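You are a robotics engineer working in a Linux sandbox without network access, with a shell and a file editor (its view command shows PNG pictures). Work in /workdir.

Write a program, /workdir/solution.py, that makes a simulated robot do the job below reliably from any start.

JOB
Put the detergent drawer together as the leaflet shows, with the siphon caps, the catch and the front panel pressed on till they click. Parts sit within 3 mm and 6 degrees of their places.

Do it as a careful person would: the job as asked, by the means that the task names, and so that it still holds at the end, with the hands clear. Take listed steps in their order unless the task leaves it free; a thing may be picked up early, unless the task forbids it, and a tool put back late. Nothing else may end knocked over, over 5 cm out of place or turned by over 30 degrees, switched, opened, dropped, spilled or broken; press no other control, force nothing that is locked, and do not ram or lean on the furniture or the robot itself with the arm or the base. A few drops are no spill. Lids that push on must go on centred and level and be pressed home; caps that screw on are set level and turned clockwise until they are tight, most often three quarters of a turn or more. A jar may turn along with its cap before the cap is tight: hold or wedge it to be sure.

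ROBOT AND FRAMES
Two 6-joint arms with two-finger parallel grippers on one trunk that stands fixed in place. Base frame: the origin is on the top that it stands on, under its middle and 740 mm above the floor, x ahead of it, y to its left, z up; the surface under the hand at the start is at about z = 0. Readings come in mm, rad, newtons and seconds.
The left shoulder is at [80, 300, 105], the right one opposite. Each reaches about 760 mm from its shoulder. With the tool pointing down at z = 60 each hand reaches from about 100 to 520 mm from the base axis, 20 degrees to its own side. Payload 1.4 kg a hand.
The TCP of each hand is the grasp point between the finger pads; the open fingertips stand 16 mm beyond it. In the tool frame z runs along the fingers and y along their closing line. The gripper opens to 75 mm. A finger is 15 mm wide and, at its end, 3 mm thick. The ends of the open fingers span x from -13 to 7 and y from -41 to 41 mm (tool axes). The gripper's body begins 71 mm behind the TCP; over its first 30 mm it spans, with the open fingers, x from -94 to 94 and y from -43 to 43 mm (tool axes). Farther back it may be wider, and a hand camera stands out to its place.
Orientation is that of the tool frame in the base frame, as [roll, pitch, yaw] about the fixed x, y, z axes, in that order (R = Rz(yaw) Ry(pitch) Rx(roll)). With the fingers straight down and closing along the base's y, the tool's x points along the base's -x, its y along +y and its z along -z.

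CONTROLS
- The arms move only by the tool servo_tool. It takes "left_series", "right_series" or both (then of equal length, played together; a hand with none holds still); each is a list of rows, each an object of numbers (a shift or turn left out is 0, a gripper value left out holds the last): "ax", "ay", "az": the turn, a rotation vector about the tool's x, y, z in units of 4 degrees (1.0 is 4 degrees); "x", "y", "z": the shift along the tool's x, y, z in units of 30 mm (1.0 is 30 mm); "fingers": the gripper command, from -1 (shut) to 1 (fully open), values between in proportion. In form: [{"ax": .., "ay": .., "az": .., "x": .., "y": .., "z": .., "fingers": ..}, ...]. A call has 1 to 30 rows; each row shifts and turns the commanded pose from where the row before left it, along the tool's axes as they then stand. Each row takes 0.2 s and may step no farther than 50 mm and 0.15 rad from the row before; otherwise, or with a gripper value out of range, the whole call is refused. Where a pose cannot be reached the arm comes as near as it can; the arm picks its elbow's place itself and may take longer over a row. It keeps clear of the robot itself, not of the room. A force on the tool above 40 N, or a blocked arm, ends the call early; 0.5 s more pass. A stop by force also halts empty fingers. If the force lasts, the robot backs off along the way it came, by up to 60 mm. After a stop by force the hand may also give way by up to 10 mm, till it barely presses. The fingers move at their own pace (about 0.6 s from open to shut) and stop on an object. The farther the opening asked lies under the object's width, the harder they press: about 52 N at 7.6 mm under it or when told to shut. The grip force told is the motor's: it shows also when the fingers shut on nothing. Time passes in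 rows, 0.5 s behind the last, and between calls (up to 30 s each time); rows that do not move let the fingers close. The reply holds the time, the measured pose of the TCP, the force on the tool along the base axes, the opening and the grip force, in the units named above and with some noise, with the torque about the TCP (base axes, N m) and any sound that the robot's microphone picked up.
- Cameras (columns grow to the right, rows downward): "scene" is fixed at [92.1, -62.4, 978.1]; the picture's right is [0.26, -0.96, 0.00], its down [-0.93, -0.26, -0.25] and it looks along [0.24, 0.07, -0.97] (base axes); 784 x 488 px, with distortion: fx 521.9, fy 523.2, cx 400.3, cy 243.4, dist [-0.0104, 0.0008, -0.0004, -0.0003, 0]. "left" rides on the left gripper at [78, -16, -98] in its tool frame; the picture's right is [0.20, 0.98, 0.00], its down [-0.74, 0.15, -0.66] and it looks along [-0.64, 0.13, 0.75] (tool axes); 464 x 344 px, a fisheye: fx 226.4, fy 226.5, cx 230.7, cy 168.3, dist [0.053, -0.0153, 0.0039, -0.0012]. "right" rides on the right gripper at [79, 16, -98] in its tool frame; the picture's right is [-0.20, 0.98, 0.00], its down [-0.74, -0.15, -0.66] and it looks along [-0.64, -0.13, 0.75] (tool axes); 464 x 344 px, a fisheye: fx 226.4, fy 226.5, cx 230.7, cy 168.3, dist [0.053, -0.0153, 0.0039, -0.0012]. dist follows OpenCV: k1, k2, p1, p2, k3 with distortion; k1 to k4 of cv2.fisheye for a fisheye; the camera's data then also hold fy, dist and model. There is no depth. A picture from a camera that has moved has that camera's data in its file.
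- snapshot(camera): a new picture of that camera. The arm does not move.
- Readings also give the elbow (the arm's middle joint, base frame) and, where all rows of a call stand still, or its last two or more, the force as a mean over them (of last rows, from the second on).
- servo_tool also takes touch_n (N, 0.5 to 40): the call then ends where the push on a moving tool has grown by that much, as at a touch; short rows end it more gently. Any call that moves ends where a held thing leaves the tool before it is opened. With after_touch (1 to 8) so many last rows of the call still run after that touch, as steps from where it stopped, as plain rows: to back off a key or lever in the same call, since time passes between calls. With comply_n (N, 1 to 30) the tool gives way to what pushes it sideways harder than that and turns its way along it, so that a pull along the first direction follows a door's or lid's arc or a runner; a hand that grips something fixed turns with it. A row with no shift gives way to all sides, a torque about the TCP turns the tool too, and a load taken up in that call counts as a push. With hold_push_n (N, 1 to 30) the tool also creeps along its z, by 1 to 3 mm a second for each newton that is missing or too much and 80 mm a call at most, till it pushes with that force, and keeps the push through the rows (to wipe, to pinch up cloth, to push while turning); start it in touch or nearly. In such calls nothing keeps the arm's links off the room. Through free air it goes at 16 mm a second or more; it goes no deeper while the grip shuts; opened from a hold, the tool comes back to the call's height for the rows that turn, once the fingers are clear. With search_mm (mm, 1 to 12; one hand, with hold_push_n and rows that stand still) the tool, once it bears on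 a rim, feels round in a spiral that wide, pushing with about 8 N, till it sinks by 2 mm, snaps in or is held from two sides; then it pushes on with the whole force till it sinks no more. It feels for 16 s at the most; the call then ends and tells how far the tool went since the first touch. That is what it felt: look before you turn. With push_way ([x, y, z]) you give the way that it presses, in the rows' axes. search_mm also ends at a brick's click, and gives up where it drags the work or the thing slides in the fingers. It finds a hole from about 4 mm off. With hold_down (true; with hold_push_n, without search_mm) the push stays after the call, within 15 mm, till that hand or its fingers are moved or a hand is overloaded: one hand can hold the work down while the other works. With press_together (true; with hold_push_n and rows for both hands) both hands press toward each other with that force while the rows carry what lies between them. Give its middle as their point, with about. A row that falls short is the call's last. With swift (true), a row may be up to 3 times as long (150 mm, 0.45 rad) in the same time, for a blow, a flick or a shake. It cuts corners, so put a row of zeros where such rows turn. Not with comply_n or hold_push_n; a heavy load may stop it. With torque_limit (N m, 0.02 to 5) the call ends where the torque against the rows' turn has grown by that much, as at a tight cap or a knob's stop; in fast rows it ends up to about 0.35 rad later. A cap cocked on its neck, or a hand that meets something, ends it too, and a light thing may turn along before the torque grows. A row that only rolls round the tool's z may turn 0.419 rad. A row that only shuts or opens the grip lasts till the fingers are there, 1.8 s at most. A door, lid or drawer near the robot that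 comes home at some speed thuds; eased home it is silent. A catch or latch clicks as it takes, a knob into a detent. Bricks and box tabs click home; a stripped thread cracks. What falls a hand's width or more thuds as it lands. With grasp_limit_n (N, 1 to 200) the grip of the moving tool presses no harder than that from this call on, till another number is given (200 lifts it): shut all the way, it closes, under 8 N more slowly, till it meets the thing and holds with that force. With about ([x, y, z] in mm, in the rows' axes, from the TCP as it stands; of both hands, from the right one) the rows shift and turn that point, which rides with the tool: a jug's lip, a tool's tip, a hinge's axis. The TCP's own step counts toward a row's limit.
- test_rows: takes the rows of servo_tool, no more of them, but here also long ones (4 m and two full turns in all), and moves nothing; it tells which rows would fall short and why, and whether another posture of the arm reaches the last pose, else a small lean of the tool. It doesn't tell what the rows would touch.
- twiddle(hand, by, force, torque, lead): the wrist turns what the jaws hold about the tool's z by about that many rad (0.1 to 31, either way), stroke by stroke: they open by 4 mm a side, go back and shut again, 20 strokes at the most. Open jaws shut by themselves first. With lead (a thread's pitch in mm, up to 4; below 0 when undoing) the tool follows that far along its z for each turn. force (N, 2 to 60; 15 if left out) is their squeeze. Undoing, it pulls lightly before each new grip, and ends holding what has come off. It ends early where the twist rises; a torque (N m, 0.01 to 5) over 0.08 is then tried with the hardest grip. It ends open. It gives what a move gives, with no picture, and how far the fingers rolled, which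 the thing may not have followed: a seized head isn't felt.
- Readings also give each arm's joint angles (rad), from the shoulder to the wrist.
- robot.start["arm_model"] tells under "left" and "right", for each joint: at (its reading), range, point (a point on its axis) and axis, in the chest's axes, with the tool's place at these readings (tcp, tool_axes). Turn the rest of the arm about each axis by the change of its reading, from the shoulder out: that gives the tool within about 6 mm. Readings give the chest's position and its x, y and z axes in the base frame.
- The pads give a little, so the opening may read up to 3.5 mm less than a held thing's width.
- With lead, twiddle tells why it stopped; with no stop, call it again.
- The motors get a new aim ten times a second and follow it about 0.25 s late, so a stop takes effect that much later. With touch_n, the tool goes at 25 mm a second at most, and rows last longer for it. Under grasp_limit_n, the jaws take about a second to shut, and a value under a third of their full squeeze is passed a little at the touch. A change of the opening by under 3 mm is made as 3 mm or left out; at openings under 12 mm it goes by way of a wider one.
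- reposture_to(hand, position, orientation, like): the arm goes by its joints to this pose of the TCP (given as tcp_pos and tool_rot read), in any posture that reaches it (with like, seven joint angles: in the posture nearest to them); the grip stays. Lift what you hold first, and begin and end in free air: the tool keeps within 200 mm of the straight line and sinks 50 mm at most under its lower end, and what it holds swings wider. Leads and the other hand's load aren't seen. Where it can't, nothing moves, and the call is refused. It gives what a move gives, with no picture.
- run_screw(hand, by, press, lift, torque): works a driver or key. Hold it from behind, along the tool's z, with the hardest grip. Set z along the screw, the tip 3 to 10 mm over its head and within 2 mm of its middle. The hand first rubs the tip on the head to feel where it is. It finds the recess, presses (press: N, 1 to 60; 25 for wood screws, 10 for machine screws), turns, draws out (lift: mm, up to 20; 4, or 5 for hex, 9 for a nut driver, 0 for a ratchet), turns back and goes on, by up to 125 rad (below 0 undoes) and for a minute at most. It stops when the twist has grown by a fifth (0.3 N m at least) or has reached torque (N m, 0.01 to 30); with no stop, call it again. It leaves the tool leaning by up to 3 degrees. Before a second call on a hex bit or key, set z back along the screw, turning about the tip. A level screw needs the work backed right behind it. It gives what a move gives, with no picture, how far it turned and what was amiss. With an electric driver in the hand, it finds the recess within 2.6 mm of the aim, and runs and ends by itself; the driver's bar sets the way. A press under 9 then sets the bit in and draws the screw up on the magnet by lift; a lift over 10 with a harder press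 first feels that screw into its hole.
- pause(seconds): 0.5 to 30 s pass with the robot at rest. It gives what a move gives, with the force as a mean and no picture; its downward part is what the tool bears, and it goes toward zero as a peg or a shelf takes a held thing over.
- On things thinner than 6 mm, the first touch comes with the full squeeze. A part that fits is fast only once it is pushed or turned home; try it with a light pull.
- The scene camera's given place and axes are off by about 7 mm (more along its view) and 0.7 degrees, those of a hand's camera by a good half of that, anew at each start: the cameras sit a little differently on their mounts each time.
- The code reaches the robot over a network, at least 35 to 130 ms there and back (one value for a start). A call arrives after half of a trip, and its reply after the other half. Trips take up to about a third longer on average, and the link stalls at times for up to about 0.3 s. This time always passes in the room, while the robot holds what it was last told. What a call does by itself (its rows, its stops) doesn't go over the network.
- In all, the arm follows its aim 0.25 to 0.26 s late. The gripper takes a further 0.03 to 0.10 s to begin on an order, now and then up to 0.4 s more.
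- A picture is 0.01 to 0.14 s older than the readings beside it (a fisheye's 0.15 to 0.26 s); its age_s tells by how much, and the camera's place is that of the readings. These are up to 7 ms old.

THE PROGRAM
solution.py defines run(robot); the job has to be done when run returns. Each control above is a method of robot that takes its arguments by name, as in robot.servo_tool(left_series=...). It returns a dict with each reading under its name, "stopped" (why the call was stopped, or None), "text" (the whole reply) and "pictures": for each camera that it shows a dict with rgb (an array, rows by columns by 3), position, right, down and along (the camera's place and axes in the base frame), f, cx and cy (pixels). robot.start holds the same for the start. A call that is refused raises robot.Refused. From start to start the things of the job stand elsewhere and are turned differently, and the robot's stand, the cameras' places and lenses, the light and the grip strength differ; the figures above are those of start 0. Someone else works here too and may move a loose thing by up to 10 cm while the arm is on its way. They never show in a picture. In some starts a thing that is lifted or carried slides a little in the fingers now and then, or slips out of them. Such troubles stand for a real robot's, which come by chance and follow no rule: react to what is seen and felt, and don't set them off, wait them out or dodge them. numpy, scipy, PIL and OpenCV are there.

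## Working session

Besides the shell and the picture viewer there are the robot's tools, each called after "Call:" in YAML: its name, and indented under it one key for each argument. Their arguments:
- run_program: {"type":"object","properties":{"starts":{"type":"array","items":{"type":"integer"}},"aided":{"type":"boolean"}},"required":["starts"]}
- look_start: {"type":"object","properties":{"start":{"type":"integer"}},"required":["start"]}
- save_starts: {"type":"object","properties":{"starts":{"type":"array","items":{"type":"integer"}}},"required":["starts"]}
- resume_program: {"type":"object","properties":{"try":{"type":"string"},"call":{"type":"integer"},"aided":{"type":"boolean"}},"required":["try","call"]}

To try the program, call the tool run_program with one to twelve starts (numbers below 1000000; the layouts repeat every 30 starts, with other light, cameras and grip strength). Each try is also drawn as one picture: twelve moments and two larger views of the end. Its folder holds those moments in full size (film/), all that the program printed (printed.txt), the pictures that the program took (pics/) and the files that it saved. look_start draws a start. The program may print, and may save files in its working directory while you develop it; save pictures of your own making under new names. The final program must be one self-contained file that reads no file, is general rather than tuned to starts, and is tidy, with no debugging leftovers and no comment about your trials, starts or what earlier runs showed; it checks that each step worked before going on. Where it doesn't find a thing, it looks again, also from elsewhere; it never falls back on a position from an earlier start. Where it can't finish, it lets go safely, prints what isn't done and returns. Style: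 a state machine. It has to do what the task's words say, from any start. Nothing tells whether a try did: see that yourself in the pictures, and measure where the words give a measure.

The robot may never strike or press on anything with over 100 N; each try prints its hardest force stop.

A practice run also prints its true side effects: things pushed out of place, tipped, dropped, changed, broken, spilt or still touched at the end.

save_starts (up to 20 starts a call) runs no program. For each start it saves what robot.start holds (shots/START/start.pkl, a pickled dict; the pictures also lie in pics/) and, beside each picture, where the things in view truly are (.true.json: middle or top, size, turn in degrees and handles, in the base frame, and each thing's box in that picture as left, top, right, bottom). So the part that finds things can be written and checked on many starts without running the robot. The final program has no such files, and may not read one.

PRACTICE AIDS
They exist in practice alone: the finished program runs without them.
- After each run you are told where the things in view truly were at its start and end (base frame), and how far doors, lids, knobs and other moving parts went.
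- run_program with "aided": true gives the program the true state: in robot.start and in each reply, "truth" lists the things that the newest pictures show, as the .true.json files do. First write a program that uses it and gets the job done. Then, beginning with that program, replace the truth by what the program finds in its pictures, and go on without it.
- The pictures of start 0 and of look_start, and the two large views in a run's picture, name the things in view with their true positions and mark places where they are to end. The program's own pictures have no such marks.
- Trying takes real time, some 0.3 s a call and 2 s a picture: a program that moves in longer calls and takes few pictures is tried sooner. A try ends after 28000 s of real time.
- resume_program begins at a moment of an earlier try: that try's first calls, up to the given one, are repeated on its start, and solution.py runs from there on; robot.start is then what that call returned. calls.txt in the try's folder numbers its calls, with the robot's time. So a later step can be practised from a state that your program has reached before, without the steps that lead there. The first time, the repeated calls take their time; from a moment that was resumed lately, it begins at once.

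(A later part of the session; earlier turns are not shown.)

```bash
cd /workdir; cat src/g_plan.py
```

```text
# ---------------------------------------------------------------- planning

TALLEST = 72.0
SWEEP, SWEEP_STROKE = 30.0, 60.0
FIXTURES = Shape([drum(0, 58, 40, 58), drum(0, 32, 900, 32)]
                 + [s for y in (-300, 300) for s in (box(10, 110, y - 50, y + 50, 0, 140), box(20, 100, y - 105, y + 105, 0, 12))], 500)
AROUND_LEAFLET = Shape([Solid([(x, y, z) for x in (-222, 222) for y, z in ((-8, 0), (136, 272), (150, 272), (200, 0))])], 500)
ANY_LEAFLET = Shape([Solid([(x, y, z) for y in (-560, 520) for x, z in ((440, 0), (580, 270), (820, 270), (820, 0))])], 500)


class Room:
    """Height map of all that stands on the table, and the place that the other arm takes."""

    CORNER, SIZE = np.array([-260, -920]), np.array([1200, 1840])

    def __init__(self, world, without=None):
        self.world, self.maps = world, {}
        self.heights = np.zeros(self.SIZE, np.uint16)
        shapes = [(FIXTURES, np.eye(4))] + [(ANY_LEAFLET, np.eye(4))] * (not world.things["leaflet"].known)
        shapes += [(AROUND_LEAFLET if t.kind is LEAFLET else t.kind.shape, t.world()) for t in world.known(without) if not t.held()]
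        for shape, T in shapes:
            for solid in shape.solids:
                self.add(solid, T)

    def add(self, solid, T):
        corners = apply(T, solid.corners)[:, :2] - self.CORNER
        low, high = (np.clip(c, 0, self.SIZE).astype(int) for c in (corners.min(0) - 1, corners.max(0) + 2))
        x, y = (np.arange(low[k], high[k], dtype=np.float32) + self.CORNER[k] + 0.5 for k in range(2))
        top, bottom = np.full((len(x), len(y)), 999, np.float32), np.full((len(x), len(y)), -99, np.float32)
        for a, b, c, d in (solid.planes @ inv(T)).astype(np.float32):
            level = (0.3 - d - a * x[:, None] - b * y) / (c if abs(c) > 1e-4 else 1e-4)
            top, bottom = (np.minimum(top, level), bottom) if c > -1e-4 else (top, np.maximum(bottom, level))
        patch = self.heights[low[0]:high[0], low[1]:high[1]]
        patch[:] = np.maximum(patch, np.where(top > bottom, top, 0).clip(0, 999))

    def gap(self, points, radius, floor=0):
        """For each set of points, its least height above all that is within the radius."""
        cell = 1 if radius < 8 else 4
        if radius not in self.maps:
            heights = self.heights if cell == 1 else cv2.dilate(self.heights, np.ones((4, 4), np.uint8), anchor=(0, 0))[::4, ::4]
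            size = 2 * (radius // cell) + 1
            self.maps[radius] = cv2.dilate(heights, cv2.getStructuringElement(cv2.MORPH_ELLIPSE, (size, size)))
        index = np.clip((points[..., :2] - self.CORNER) // cell, 0, self.SIZE // cell - 1).astype(int)
        return (points[..., 2] - np.maximum(self.maps[radius][index[..., 0], index[..., 1]], floor)).min(-1)

    def near_gap(self, arm, q, width, load=None):
        """Above zero where postures leave the few mm that slow and watched moves need."""
        T = arm.tool_at(q)
        gaps = [self.gap(apply_each(T, tip_points(width)), 2) - 1.8, self.gap(apply_each(T, body_points(arm.hand, width)), 8) - 6,
                self.gap(arm_balls(arm.hand, q + arm.error())[..., 3:, :], 48) - BALL - 4]
        return np.min(gaps + ([] if load is None else [self.gap(apply_each(T, load), 2) - 1]), axis=0)

    def far_gap(self, arm, q, width, load=None):
        """Above zero where postures leave room for brisk moves, even if loose things have been shifted."""
        points = np.vstack([tip_points(width)[::4], body_points(arm.hand, width)] + ([] if load is None else [load]))
        return np.minimum(self.gap(apply_each(arm.tool_at(q), points), 20, TALLEST) - 14,
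                          self.gap(arm_balls(arm.hand, q + arm.error())[..., 3:, :], 60, TALLEST) - BALL - 14)

    def robot_gaps(self, arm, q, margin):
        """Above zero where postures keep the hand off its own arm, the wrist in front, and the arm off the other one."""
        hand, balls = self.cloud(arm, q)
        gaps = [np.linalg.norm(hand[:, ::3, None] - balls[:, None, :9], axis=-1).min((1, 2)) - BALL - 12, own_gap(arm.hand, q) + 2,
                ((chain(arm.hand, q)[1][3] - foot(arm.hand)) * rolls(2, -SIDE[arm.hand] * q[:, 0])[..., 0]).sum(1) - 50]
        for points, radius in zip(self.cloud(arm.other, arm.other.q[None]), (5, BALL)):
            tree = cKDTree(points[0])
            gaps.append(np.minimum(tree.query(hand[:, ::3])[0].min(1), tree.query(balls)[0].min(1) - BALL) - radius - margin)
        return np.transpose(gaps)

    def cloud(self, arm, q):
        points = [tip_points(OPEN)[::12], body_points(arm.hand, OPEN)] + [p for p in [self.world.load(arm)] if p is not None]
        return apply_each(arm.tool_at(q), np.vstack(points)), arm_balls(arm.hand, q + arm.error())


@functools.lru_cache(None)
def grasps(kind):
    """The ways to grip a kind of thing: tool poses in its frame, widths, and what speaks against each."""
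    pad = np.array([(x, 0, z) for x, z in grid(np.arange(-19.5, 6, 1.5), np.arange(-7.25, 16, 1.5)) if x > -19 + 0.85 * z])
    found = []
    for axis, width, points, handicap in kind.pinches:
        closing = np.eye(3)[axis]
        hand = np.vstack([tip_points(round(width + 2)), body_points("left", round(width + 2)), body_points("right", 0)[-30:]])
        for point, side, angle in grid(points, (1, -1) if len(kind.turns) == 1 else (1,), np.arange(0, 360, 7.5 if kind is GATE else 15)):
            along = about(closing, angle) @ (-EZ if axis < 2 else EX)
            R = np.array([np.cross(side * closing, along), side * closing, along]).T
            G = pose(R, point - R @ PAD)
            touched = [pad[kind.shape.distance(apply(G, pad + s * (width / 2 - 1.2) * EY)) < 0] for s in (-1, 1)]
            area = min(len(t) for t in touched) * 1.5 ** 2
            gap = min(kind.shape.distance(apply(G, hand)).min(), gripper(round(width + 2)).distance(apply(inv(G), kind.shape.point)).min())
            if area > 25 and gap > 0.3:
                aside = np.linalg.norm((apply(G, np.vstack(touched).mean(0)) - kind.shape.middle)[:2] * (1 - closing[:2]))
                found.append((G, round(width), handicap + 80 / min(area, 250) + 0.05 * min(aside, 40)))
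    return tuple(np.array(column) for column in zip(*found))


def catches(kind, grasp, opening, up, margin):
    """Whether the open hand would catch on a thing on its way straight up from a grasp, or down to it."""
    return gripper(int(opening)).hides(-1e4 * up @ grasp[:3, :3], apply(inv(grasp), kind.shape.point[::2]), margin).any()


class Station:
    """A place where an arm takes or leaves a thing, coming straight down by the stroke."""

    def __init__(self, arm, grasp, width, cost, place, stroke):
        self.arm, self.grasp, self.width, self.place, self.stroke, self.cost = arm, grasp, width, place, stroke, cost


def station_costs(room, arm, tools, widths, strokes):
    """What speaks against each tool pose as the lower end of a stroke; endless if it can't be done."""
    cost = np.full(len(tools), np.inf)
    i = np.flatnonzero(tools[:, 2, 2] < -0.15)
    low = arm.joints_for(tools[i])
    high = arm.joints_for(tools[i] + np.multiply.outer(strokes[i], pose(None, EZ) - np.eye(4)))
    slack = np.minimum(leeway(low), leeway(high))
    reached = (slack > 0.04) & (np.abs(high - low).max(1) < 1)
    i, low, high, slack = i[reached], low[reached], high[reached], slack[reached]
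    for width in np.unique(widths[i]):
        k = np.flatnonzero(widths[i] == width)
        k = k[room.near_gap(arm, low[k], width + 8) > 0]
        own = np.minimum(own_gap(arm.hand, low[k]), own_gap(arm.hand, high[k]))
        k, own = k[own > 0], own[own > 0]
        T = tools[i[k]]
        tips = [room.gap(apply_each(T, tip_points(w)), r) for w, r in ((width + 8, 2), (min(width + 14, OPEN), 4))]
        body = room.gap(apply_each(T, body_points(arm.hand, width + 8)), 16)
        view = T[:, 2, :3] @ arm.camera.pose[:3, 2]
        cost[i[k]] = (2 * (1 + T[:, 2, 2]) + (1 + view) + 25 * np.maximum(0.25 - slack[k], 0) ** 2 * 2 + 2 * np.maximum(0.9 - low[k, 2], 0)
                      + 0.3 * np.clip(4.5 - tips[0], 0, 3) + 0.1 * np.clip(3 - tips[1], 0, 5) + 0.08 * np.clip(16 - body, 0, 10)
                      + 0.06 * np.maximum(20 - own, 0) + 3 * np.maximum(low[k, 2] - 2.4, 0)
                      + sum(weight * np.exp(-((low[k] - q) ** 2).sum(1) / 0.3 ** 2) for q, weight in arm.shunned))
    return cost


def over_turns(room, arm, kind, places, poses, widths, stroke=None):
    """For places and grasps: the least cost among the thing's turns, the pose that has it, and the strokes."""
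    turned = np.asarray(places)[:, None] @ np.array(kind.turns)
    tools = turned[:, None] @ poses[None, :, None]
    top = apply_each(turned[:, 0], kind.shape.hull.corners)[..., 2].max(-1)[:, None, None]
    lowest = apply_each(tools, FINGER_END[:2])[..., 2].min(-1)
    lowest = np.minimum(lowest - top, room.gap(apply_each(tools, tip_points(30)[::16]), 12))
    strokes = np.maximum(9 - lowest, 20) if stroke is None else np.full(tools.shape[:3], stroke)
    costs = station_costs(room, arm, tools.reshape(-1, 4, 4), np.broadcast_to(widths[:, None], strokes.shape).ravel(), strokes.ravel())
    costs, ups = costs.reshape(strokes.shape), turned[..., 2, :3].round(2)
    for up in np.unique(ups.reshape(-1, 3), axis=0):
        facing = (ups == up).all(-1)
        for k in np.flatnonzero((np.isfinite(costs) & facing[:, None]).any((0, 2))):
            if catches(kind, poses[k], widths[k] + 8, up, 1.5):
                costs[:, k][facing] += np.inf if catches(kind, poses[k], widths[k] + 8, up, 0.2) else 0.5
    best = costs.argmin(2)
    return costs.min(2), turned[np.arange(len(turned))[:, None], best], np.take_along_axis(strokes, best[..., None], 2)[..., 0]


def off_the_table(kind, rest):
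    """Zero for the grasps that can be had when a thing rests on the table like this, else endless."""
    poses, widths, _ = grasps(kind)
    turned = rest @ np.array(kind.turns)
    tools = turned[None] @ poses[:, None]
    lowest = np.minimum(apply_each(tools, tip_points(8))[..., 2].min(-1) - 2, apply_each(tools, body_points("left", 8))[..., 2].min(-1) - 6)
    above = (lowest > 0) & (tools[..., 2, 2] < -0.3)
    free = [any(not catches(kind, G, width + 8, T[2, :3], 0.2) for T in turned[i]) for G, width, i in zip(poses, widths, above)]
    return np.where(free, 0, np.inf)


def best_of_each_way(costs, poses):
    """The cheapest grasp of each direction."""
    order = np.argsort(costs)[:np.isfinite(costs).sum()]
    return order[np.unique(poses[order, :3, :3].round(2).reshape(-1, 9) + 0.0, axis=0, return_index=True)[1]]


def free_places(room, thing, rest, home, rng):
    """Some poses in which a thing can be set down well apart from all others, with the detours to them."""
    kind = thing.kind
    period = 360 // len(kind.turns) if rest[2, 2] > 0.9 else 360
    turned = np.array([pose(about(EZ, yaw)) @ rest for yaw in range(0, period, 15)])
    places = np.vstack([pose(None, (x, y, 0)) @ turned for x, y in grid(range(180, 461, 40), range(-520, 521, 40))])
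    places = places[room.gap(apply_each(places, kind.surface), 32) > -0.5]
    detours = sum(np.linalg.norm(places[:, :2, 3] - end[:2], axis=1) for end in (thing.middle(), home[:3, 3]))
    near = np.argsort(detours + 800 * rng.random(len(places)))[:40 if period == 15 else 200]
    return places[near], detours[near]


def plan_move(world, thing, home, stroke, rng):
    """A station to take a thing at, one to leave it at, and whether that is its home or a place for a new grip."""
    kind, room = thing.kind, Room(world, thing)
    poses, widths, flaws = grasps(kind)
    takes = [over_turns(room, arm, kind, [thing.world()], poses, widths, stroke if thing.parent else None) for arm in world.arms]
    fits = [over_turns(room, arm, kind, [home], poses, widths, stroke) for arm in world.arms]
    take, fit = (np.array([result[0][0] for result in results]) for results in (takes, fits))
    fit += 3 * (poses[:, 2, 2] > -np.cos(35 * DEG))
    onward, stop = 1.5 * (fit + flaws), np.full(take.shape, -1)
    if (take + onward).min() > 7 and not (kind is GATE and thing.parent):
        up, rest = thing.world()[2, 2], nearest_rest(kind, thing.world(), kind.rests)
        rests = kind.rests[:1] if up > 0.9 else kind.rests if up < -0.9 or kind is SOFTENER else [kind.rests[0], rest]
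        places, detours = (np.concatenate(c) for c in zip(*[free_places(room, thing, rest, home, rng) for rest in rests]))
        bare = [off_the_table(kind, rest) for rest in rests]
        roles = [*take] + [role + b for role in (*take, *fit, *bare) for b in bare]
        chosen = np.unique(np.concatenate([best_of_each_way(role + flaws, poses) for role in roles]))
        leaves = [over_turns(room, arm, kind, places, poses[chosen], widths[chosen]) for arm in world.arms]
        between = np.array([result[0] for result in leaves])
        for _ in range(3):
            from_place = (between + onward[:, None, chosen]).min((0, 2)) + 2 + detours / 1000
            via = between + flaws[chosen] + from_place[:, None]
            stop[:, chosen] = np.where(via.min(1) < onward[:, chosen], via.argmin(1), stop[:, chosen])
            onward[:, chosen] = np.minimum(via.min(1), onward[:, chosen])
    a, k = np.unravel_index((take + onward).argmin(), take.shape)
    if not np.isfinite(take[a, k] + onward[a, k]):
        return None
    last = stop[a, k] < 0
    ends = [(takes[a], (0, k)), (fits[a], (0, k)) if last else (leaves[a], (stop[a, k], np.searchsorted(chosen, k)))]
    return [Station(world.arms[a], poses[k], widths[k], *(column[i] for column in result)) for result, i in ends] + [last]


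def plan_set_down(world, arm, thing, grasp, width, rng):
    """A station at which an arm can stand or lay on the table what it holds with this grasp, or None."""
    kind, room = thing.kind, Room(world)
    rests = [kind.rests[0], nearest_rest(kind, thing.world(), kind.rests)]
    places, detours = (np.concatenate(c) for c in zip(*[free_places(room, thing, rest, thing.world(), rng) for rest in rests]))
    costs, turned, strokes = (column[:, 0] for column in over_turns(room, arm, kind, places, grasp[None], np.array([width])))
    i = (costs + detours / 500).argmin()
    return Station(arm, grasp, width, costs[i], turned[i], strokes[i]) if np.isfinite(costs[i]) else None


def pointing_down():
    """Tool poses in which the lowest point of the shut fingers lies at the origin."""
    turns = [about(EZ, yaw) @ about(EY, 180 + tilt) for yaw, tilt in grid(range(0, 360, 15), range(-40, 41, 10))]
    return np.array([pose(R, R @ (5 * np.sign(R[2, 0].round(2)) * EX - FINGER_END[:2].mean(0))) for R in turns])


def shut_costs(room, tools, stroke):
    """For each arm, what speaks against bringing its shut fingers down to each tool pose."""
    return np.array([station_costs(room, arm, tools, np.full(len(tools), -4), np.full(len(tools), stroke)) for arm in room.world.arms])


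def plan_push(world, thing):
    """The arm that can best push on a thing's top with shut fingers, its tool's pose on the thing, and its point of touch."""
    top = np.r_[thing.kind.shape.middle[:2], thing.kind.shape.high[2]]
    poses = shifted(pointing_down(), top)
    costs = shut_costs(Room(world, thing), thing.world() @ poses, 20) + 6 * (1 + poses[:, 2, 2])
    a, k = np.unravel_index(costs.argmin(), costs.shape)
    return (world.arms[a], poses[k], apply(inv(poses[k]), top)) if np.isfinite(costs[a, k]) else None


def plan_sweep(world, thing, rng):
    """The arm that can best rake a thing into the open with shut fingers, its tool's first pose beside it, and its way."""
    count, crowded, cleared = 12000, Room(world), Room(world, thing)
    points, ways = apply(thing.world(), thing.kind.surface), rolls(2, rng.uniform(0, 2 * np.pi, count))[..., 0]
    touches = (rng.choice(points, count) + thing.middle()) / 2
    touches[:, 2] = points[:, 2].min() + min(np.ptp(points[:, 2]) / 2, 9)
    paths = np.linspace(touches - rng.uniform(12, 60, (count, 1)) * ways, touches + SWEEP * ways, 6, axis=1)
    moved = points + SWEEP * ways[:, None]
    i = np.flatnonzero((crowded.gap(paths[:, :1], 7) > 0) & (cleared.gap(paths, 7) > 0) & (cleared.gap(moved, 0) > -3))[:1000].repeat(6)
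    crowding = sum((cleared.gap(moved[i, :, None] * [1, 1, 0], radius) < -FLOOR).mean(1) for radius in (7, 16, 24, 40))
    tools = rng.choice(pointing_down(), (len(i), 1)).repeat(6, 1)
    tools[..., :3, 3] += paths[i]
    costs = shut_costs(crowded, tools[:, 0], SWEEP_STROKE) + sum(shut_costs(cleared, tools[:, k], 20) for k in range(1, 6)) / 5
    costs += 8 * crowding + np.abs(moved[i, :, 0].mean(1) - 320) / 20
    if not np.isfinite(costs).any():
        return None
    a, k = np.unravel_index(costs.argmin(), costs.shape)
    return world.arms[a], inv(thing.world()) @ tools[k, 0], paths[i[k], -1] - paths[i[k], 0]


def raised(q, angle):
    return q - angle * np.eye(6)[1]


def ladder(room, arm, T, width):
    """Postures that lead up from a tool pose, straight as far as the arm can, until there is room for brisk moves."""
    steps, straight = [arm.joints_for(T)], True
    for height in (4, *range(12, 150, 12)):
        q = arm.joints_for(shifted(T, height * EZ))
        straight = straight and leeway(q) > 0.04
        steps.append(q if straight else raised(steps[-1], 0.03))
        if room.far_gap(arm, steps[-1], width, room.world.load(arm)) > 0:
            break
    return steps


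def route(room, arm, goal, width, rng):
    """Joint angles that lead from the arm's posture to the goal, or None."""
    load, start = room.world.load(arm), arm.q
    ends = arm.tool_at(np.array([start, goal]))[:, :3, 3]
    allowed = min(room.near_gap(arm, np.array([start, goal]), width, load).min() - 1, 0)
    cramped = np.minimum(room.robot_gaps(arm, start[None], 40) - 4, 0)

    def free(a, b):
        q = np.linspace(a, b, int(np.abs(b - a) @ [25, 25, 20, 14, 10, 7]) + 3)[1:]
        close = np.linalg.norm(arm.tool_at(q)[:, None, :2, 3] - ends[:, :2], axis=2).min(1) < 35
        gaps = np.where(close, room.near_gap(arm, q, width, load) - allowed, room.far_gap(arm, q, width, load))
        return (gaps > 0).all() and (room.robot_gaps(arm, q, 40 * (not close.all())) > cramped).all()

    lifts = [[raised(end, a) for a in (0, 0.1, 0.2, 0.35, 0.55) if leeway(raised(end, a)) > 0.02] for end in (start, goal)]
    ups, downs = ([q for q in lifted if free(end, q)] or [end] for lifted, end in zip(lifts, (start, goal)))
    for a, b in sorted(grid(ups, downs), key=lambda pair: -pair[0][1] - pair[1][1]):
        if free(a, b):
            return [a, b, goal]
    a, b = ups[-1], downs[-1]
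    for i in range(60):
        share = rng.uniform(0.2, 1, 6) * [0, 1, 1, 1, 1, 0.5]
        first, second = (np.clip(q + share * (PARKED - q) + rng.normal(size=6) * i / 200, LOWEST + 0.1, HIGHEST - 0.1) for q in (a, b))
        if free(a, first) and free(first, second) and free(second, b):
            return [a, first, second, b, goal]
    return None


def viewpoints(room, arm, points, distances, rng, judge):
    """Postures from which an arm's camera sees these points, the best first; judge rates the ways of looking."""
    count, target = 5000, points.mean(0)
    rays = unit(rng.normal(size=(count, 3)))
    rays[:, 2] = -np.abs(rays[:, 2])
    distance = rng.uniform(*distances, count)
    across = unit(np.cross(rays, rng.normal(size=(count, 3))))
    aside = Rotation.from_euler("xy", np.c_[rng.uniform(-26, -16, count), rng.uniform(-22, 22, count)], degrees=True)
    cameras = np.tile(np.eye(4), (count, 1, 1))
    cameras[:, :3, :3] = np.stack([across, np.cross(rays, across), rays], -1) @ aside.as_matrix()
    cameras[:, :3, 3] = target - rays * distance[:, None]
    q = arm.joints_for(cameras @ inv(arm.camera.pose))
    costs = judge(rays) + distance / 200 + 0.1 * np.abs(q - arm.q).max(1)
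    i = np.flatnonzero(leeway(q) > 0.15)
    i = i[room.far_gap(arm, q[i], OPEN) > 0]
    i = i[np.argsort(costs[i])]
    i = i[(room.robot_gaps(arm, q[i], 60) > 0).all(1)][:30]
    screens = arm.other.screens(3) + [(t.kind.shape, t.world(), -0.3) for t in room.world.known()]
    for k in i:
        hidden = np.any([shape.hides(apply(inv(T), cameras[k, :3, 3]), apply(inv(T), points), margin)
                         for shape, T, margin in screens], axis=0)
        costs[k] += 5 * hidden.mean()
    return [(costs[k], q[k]) for k in i[np.argsort(costs[i])][:4]]
```

```bash
cd /workdir; sed -n 1,330p src/h_job.py
```

```text
# ---------------------------------------------------------------- the job

class Step:
    """A part, what it goes into, its place there, how high above that it first may bump, and over what way it may."""

    def __init__(self, part, host, home, entry, clicks=False, throat=0):
        self.part, self.host, self.home, self.clicks = part, host, pose(None, home), clicks
        self.entry, self.inside = entry, entry - throat


STEPS = [Step("panel", "drawer", (0, -120.8, 0), RIM, True),
         Step("catch", "drawer", (36.45, 92.2, 34), RIM - 34, True),
         Step("gate", "drawer", (-29.5, 65.3, FLOOR), RIM - FLOOR),
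         Step("basket", "drawer", (-29.5, -76.5, FLOOR), RIM - FLOOR),
         Step("bleach cup", "drawer", (36.5, 26.7, FLOOR), RIM - FLOOR),
         Step("softener cup", "drawer", (36.5, -61.5, FLOOR), RIM - FLOOR),
         Step("first cap", "bleach cup", (0, 0, 4.5), 41.5, True, 13.5),
         Step("second cap", "softener cup", (0, 0, 4.5), 41.5, True, 13.5)]

OVER_OWN_SIDE = np.array([-0.70, -0.25, 1.95, 1.2, 0.7, 1.8])
OVER_MIDDLE = np.array([0.63, 0, 1.4, 1.3, 1.32, 1.45])
ASIDE = PARKED - 0.6 * np.eye(6)[0]
HOVER = 4.0
SPARE = 14.0  # mm that a loose part may slide down its seat alone where the hand can't go all the way
PRESS_IN_GRIP, PRESS_WITH_TIPS, PRESS_LIGHTLY = 26, 35, 12  # N
MOST_PLANS, MOST_TAPS, MOST_PUSHES, MOST_HALTS = 14, 12, 2, 30

# The way of the panel's lower hook: outward, backward and upward from its place, the panel's tilt and its swing. It comes
# down beside the drawer's plate, nudges that from the front, slips in behind it, and takes the drawer along till both fit.
HOOKING = [(12, -4, RIM + HOVER, 8, 0), (12, -4, 33, 8, 0), (12, 2, 33, 8, 0), (1.5, 5, 33, 8, 0), (-7, 9, 33, 8, 2),
           (-9.5, 11, 35, 0, 2.8), (-9.5, 11, 22, 0, 2.8)]


class Job:
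    """The state machine: each state is a method that returns the next one."""

    def __init__(self, robot):
        self.world, self.rng = World(robot), np.random.default_rng(0)
        self.steps, self.undone = list(STEPS), []
        self.step = self.part = self.host = self.arm = self.helper = self.halted = self.interrupted = self.berth = None
        self.plans = self.taps = self.pushes = self.halts = 0

    def run(self):
        state = self.survey
        while state and self.halts < MOST_HALTS + 10:
            try:
                state = state()
            except Exception as trouble:
                print("halted:", trouble)
                self.halted = trouble.arm if isinstance(trouble, Halted) else self.arm or self.world.arms[0]
                self.interrupted, self.halts = state, self.halts + 1
                state = self.recover if self.halts < MOST_HALTS else self.abandon
        for name in self.undone + [step.part for step in self.steps]:
            print("not done:", name)

    # -- moves that the states share

    def travel(self, arm, goal, width=None):
        """Takes an arm to a posture, over all that is in the way; false if there is no way."""
        if not arm.aim_known:
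            arm.reset_aim()
        path = route(Room(self.world), arm, goal, OPEN if self.world.load(arm) is None else round(arm.width), self.rng)
        if path is not None:
            arm.follow(path, width, 6)
        return path is not None

    def park(self, arm):
        """Takes an arm out of the way; true if it has moved."""
        return np.abs(arm.q - ASIDE).max() > 0.1 and self.travel(arm, ASIDE, 0)

    def go_over(self, tool, width):
        """Takes the working hand high above a tool pose; false if there is no way."""
        arm, held = self.arm, self.part.held()
        self.park(arm.other)
        return self.travel(arm, ladder(Room(self.world), arm, tool, width)[-1], None if held else width)

    def descend(self, tool, width):
        """Comes down briskly from high above a tool pose."""
        above = ladder(Room(self.world), self.arm, tool, width)
        self.arm.follow(above[::-2] + above[:1], None if self.part.held() else width, 1)

    def rise(self, arm):
        arm.follow(ladder(Room(self.world), arm, arm.tool.world(), round(arm.width))[1:])

    def shun(self, tool, weight=3):
        """Makes later plans keep away from the posture for a tool pose."""
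        self.arm.shunned.append((self.arm.joints_for(tool), weight))

    def view(self, arms, points, distances=(200, 300), judge=lambda rays: rays[:, 2]):
        """Brings the camera of one of these arms to see the points; returns that arm, or None."""
        room = Room(self.world)
        views = [(cost, q, arm) for arm in arms for cost, q in viewpoints(room, arm, points, distances, self.rng, judge)]
        viewer = next((arm for _, q, arm in sorted(views, key=lambda view: view[0]) if self.travel(arm, q, 0)), None)
        if viewer is None and len(arms) > 1 and any([self.park(arm) for arm in arms]):
            return self.view(arms, points, distances, judge)
        return viewer

    def around(self, point):
        return [t for t in self.world.things.values() if t is self.part or np.linalg.norm((t.middle() - point)[:2]) < 150 + t.kind.shape.radius]

    def come_down(self, goal, height, watched, tolerance, helper=None):
        """Brings the tool to this height over its goal, looking and correcting; false if the goal moves or is missed."""
        arm, first = self.arm, goal()
        run_up = arm.run_up(shifted(first, height * EZ))
        for extra in (2.5 * (arm.gain > 0.7), 0, 0, 0):
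            arm.approach(arm.joints_for(shifted(goal(), (height + extra) * EZ)), run_up)
            for camera in (arm, helper) if helper else (arm,):
                self.world.look(camera, watched)
            if not self.part.known or np.linalg.norm(goal()[:3, 3] - first[:3, 3]) > 12 or self.part.held() and not self.holds():
                return False
            if self.beside(goal()) < tolerance:
                return True
        return self.beside(goal()) < 3

    def beside(self, goal):
        """How far the fingertips, or the foot of what they hold, are from being straight over their goal."""
        corners = self.part.kind.shape.hull.corners
        points = apply(self.part.pose, corners[corners[:, 2] < 1]) if self.part.held() else tip_points(20)[::8]
        return np.linalg.norm((apply(self.arm.tool.world(), points) - apply(goal, points))[:, :2], axis=1).max()

    def glide(self, start, end, pace):
        """Moves the tool along the line between two poses, by so many mm a row."""
        move = offset(inv(start) @ end)
        shares = np.linspace(0, 1, int(np.linalg.norm(move * [1, 1, 1, 120, 120, 120]) / pace) + 2)[1:]
        self.arm.glide(self.arm.joints_for(np.array([start @ nudge(move * share) for share in shares])))

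    def sink(self, goal, height, pace):
        """Lowers the tool to this height over its goal; returns the height that it gets to."""
        self.glide(shifted(goal, self.height_over(goal) * EZ), shifted(goal, height * EZ), pace)
        return self.height_over(goal)

    def height_over(self, goal):
        return apply(self.arm.tool.world(), PAD)[2] - apply(goal, PAD)[2]

    def bear_down(self, point, most):
        """Pushes straight down with this point of the tool, harder and harder up to so many newtons, until it clicks."""
        arm = self.arm
        rest, tool = arm.aim, arm.tool.world()
        per_newton = arm.bending(point, -tool[2, :3]) + 0.1 * (arm.joints_for(shifted(tool, -EZ)) - arm.q)
        force = 0
        while force < most and not arm.clicked:
            force, before = min(max(force + 4.5, 8), most), force
            arm.play([rest + f * per_newton for f in ((before + force) / 2, force)])
        arm.play([rest + f * per_newton for f in np.linspace(force, 0, 4)[1:]])

    def opening(self, tool):
        """The widest useful opening that fits at a tool pose, or None."""
        room, q, place = Room(self.world, self.part), self.arm.joints_for(tool), self.part.world()
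        gaps = {width: room.near_gap(self.arm, q, width) for width in np.minimum(self.width + np.array([20, 14, 10, 7]), OPEN)
                if width < self.width + 8 or not catches(self.part.kind, inv(place) @ tool, width, place[2, :3], 1.5)}
        return next((width for width, gap in gaps.items() if gap > min(max(gaps.values()) - 0.1, 0) and gap > -2), None)

    def holds(self):
        return self.arm.width > max(self.width - 5.5, 0.8)

    def place(self):
        """Where the part is to be left."""
        return self.host.world() @ self.seat if self.final else self.leave.place

    def tool_at_part(self):
        return self.part.world() @ self.grasp

    def tool_at_place(self):
        return self.place() @ inv(self.part.pose)

    def tool_hooking(self, outward, backward, upward, tilt, swing):
        """The tool's pose for a point on the way of the panel's lower hook."""
        hook = pose(None, (72 * self.side, 0, 0))
        moved = pose(about(EZ, -swing * self.side) @ about(EY, tilt * self.side), (outward * self.side, backward, upward))
        return self.place() @ hook @ moved @ inv(hook) @ inv(self.part.pose)

    def room_at(self, tool):
        """Above zero if the arm can have this tool pose with what it holds."""
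        arm, q = self.arm, self.arm.joints_for(tool)
        return min(100 * leeway(q), Room(self.world).near_gap(arm, q, round(arm.width)) + 3, own_gap(arm.hand, q) + 3)

    def can_leave(self):
        """Whether the arm can leave the part at its place. On the table, the planned tool pose serves if need be."""
        if not self.final and self.room_at(self.tool_at_place()) <= 0:
            place = self.leave.place @ self.leave.grasp @ self.part.pose
            self.leave.place = shifted(place, max(-apply(place, self.part.kind.surface)[:, 2].min(), 0) * EZ)
            self.leave.grasp = inv(self.part.pose)
        return self.room_at(shifted(self.tool_at_place(), self.spare * self.final * EZ)) > 0

    def misfit(self):
        """How far the part is beside and above its seat, and by how many degrees it is turned."""
        error = offset(inv(self.host.world() @ self.seat) @ self.part.world())
        return np.linalg.norm(error[:2]), error[2], np.linalg.norm(error[3:5] if self.part.kind is CAP else error[3:]) / DEG

    def drop_into_seat(self):
        """Takes the part to be in its seat, anywhere between its last height and the bottom."""
        half = max(self.misfit()[1], 0) / 2 * (not self.arm.clicked)
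        self.part.put(self.host, shifted(self.seat, half * EZ), spread([1.5, 1.5, 1.5 + half], 2))
        self.part.look = 0

    # -- the states

    def survey(self):
        """Looks over the table from both hands and from above."""
        world = self.world
        for arm in world.arms:
            arm.follow([raised(arm.q, arm.q[1] + 0.25), OVER_OWN_SIDE], 0)
        for camera in (None, *world.arms):
            world.look(camera)
        for arm in world.arms:
            arm.follow([OVER_MIDDLE])
            world.look(arm)
            arm.follow([ASIDE])
        world.look()
        return self.search

    def search(self):
        """Looks from elsewhere for what is missing."""
        world = self.world
        wanted = [self.part] if self.part else list(world.things.values())
        spots = np.array(grid((420, 160), (-150, 150, -450, 450), [20])) + self.rng.normal(size=(8, 3)) * [30, 30, 0]
        if self.part:
            spots = np.vstack([self.part.middle() * [1, 1, 0] + 20 * EZ] * 2 + [spots])
            spots = spots[np.argsort(np.linalg.norm(spots - spots[0], axis=1))][:6]
            for arm in world.arms:
                self.park(arm)
            world.look()
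        for spot in spots:
            if all(thing.known for thing in wanted):
                break
            world.look(self.view(world.arms, spot[None], (280, 380)))
        return self.plan if self.part else self.next_step

    def next_step(self):
        if not self.steps:
            return self.finish
        self.step, self.plans = self.steps[0], 0
        self.part, self.host = self.world.things[self.step.part], self.world.things[self.step.host]
        for arm in self.world.arms:
            arm.shunned = []
        return self.plan if self.host.known and (self.host.fitted or self.host is self.world.drawer) else self.give_up

    def give_up(self):
        self.undone.append(self.steps.pop(0).part)
        return self.next_step

    def plan(self):
        """Chooses the arm and the grip, and whether the part has to be set down for a new grip."""
        part = self.part
        if part.known and not part.oriented:
            return self.find_ribs
        self.plans += 1 if part.known else 3
        if self.plans > MOST_PLANS:
            return self.give_up
        if not part.known:
            return self.search
        for self.spare in (0,) if self.step.clicks else (0, SPARE):
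            home = shifted(self.step.home, self.spare * EZ)
            plan = plan_move(self.world, part, self.host.world() @ home, self.host.kind.shape.high[2] - home[2, 3] + 12, self.rng)
            if plan:
                break
        else:
            return self.inspect if part.parent or self.plans % 2 else self.sweep
        self.take, self.leave, self.final = plan
        self.arm, self.grasp, self.width = self.take.arm, self.take.grasp, self.take.width
        self.seat, self.helper = shifted(inv(self.host.world()) @ self.leave.place, -self.spare * EZ), None
        self.taps = self.pushes = 0
        part.turn_over(inv(part.world()) @ self.take.place)
        return self.reach

    def inspect(self):
        """Has a closer look at the part and at what stands round it."""
        self.world.look(self.view(self.world.arms, apply(self.part.world(), self.part.kind.surface)))
        return self.plan

    def sweep(self):
        """Rakes a part that is too hemmed in for a grip out into the open."""
        world, part = self.world, self.part
        plan = plan_sweep(world, part, self.rng)
        if plan is None:
            return self.inspect
        self.arm, self.grasp, way = plan
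        goal = self.tool_at_part
        if self.go_over(goal(), 0):
            self.descend(shifted(goal(), (SWEEP_STROKE + 6) * EZ), 0)
            if self.come_down(goal, SWEEP_STROKE, [part], 2) and self.sink(goal(), 0, 5) < 5:
                self.glide(goal(), shifted(goal(), way), 4)
                part.lay(shifted(part.world(), SWEEP * unit(way)), 8, 15, part.perched())
                part.handled = True
            self.rise(self.arm)
        return self.inspect

    def find_ribs(self):
        """Finds out which end of the catch has the ribs."""
        world, part = self.world, self.part
        middle = pose(None, part.kind.shape.middle)
        ways = [middle @ pose(about(EX, angle)) @ inv(middle) for angle in (0, 90, 180, 270)]
        scores, rays_used = np.zeros(4), np.zeros((1, 3))
        for _ in range(4):
            T = part.world()
            lying, along = abs(T[2, 0]) > 0.9, T[:3, 1] if abs(T[2, 1]) < 0.7 else T[:3, 2]
            arm = self.view(world.arms, apply(T, part.kind.surface), (150, 240), lambda rays: (rays @ rays_used.T > 0.985).sum(1)
                            + (5 * rays[:, 2] if lying else 4 * np.abs(rays[:, 2] + 0.65) - 2 * np.abs(rays @ along)))
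            world.look(arm, [part])
            if not part.known:
                return self.plan
            if apart(part.kind, T, part.world()) > 12:
                scores[:] = 0
            if arm and world.seen(part):
                rays_used = np.vstack([rays_used, unit(part.middle() - arm.camera.world()[:3, 3])])
                scores = np.maximum(scores, [ribbing(world.view, part.within(arm.camera)[0] @ way) for way in ways])
            if scores.max() > max(0.8, 2 * np.sort(scores)[-2]):
                break
        else:
            scores += [0.8 * ((part.world() @ way)[2, 2] < -0.9) for way in ways]
        T, perched = part.world() @ ways[scores.argmax()], part.perched()
        if scores.argmax():
            part.lay(T if perched else levelled(part.kind, T, nearest_rest(part.kind, T, part.kind.rests)), 1.5, 2, perched)
        part.oriented = True
        return self.plan

    def reach(self):
        """Goes over the part and makes sure that it is still there."""
        world, part = self.world, self.part
        before = part.world()
        if not self.go_over(before @ self.grasp, OPEN):
            self.shun(before @ self.grasp)
            return self.plan
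        world.look(self.arm, self.around(part.middle()))
        if not world.seen(part):
            self.shun(before @ self.grasp, 0.7)
            return self.inspect
        return self.straddle if part.oriented and apart(part.kind, before, part.world()) < 12 else self.plan

    def straddle(self):
```

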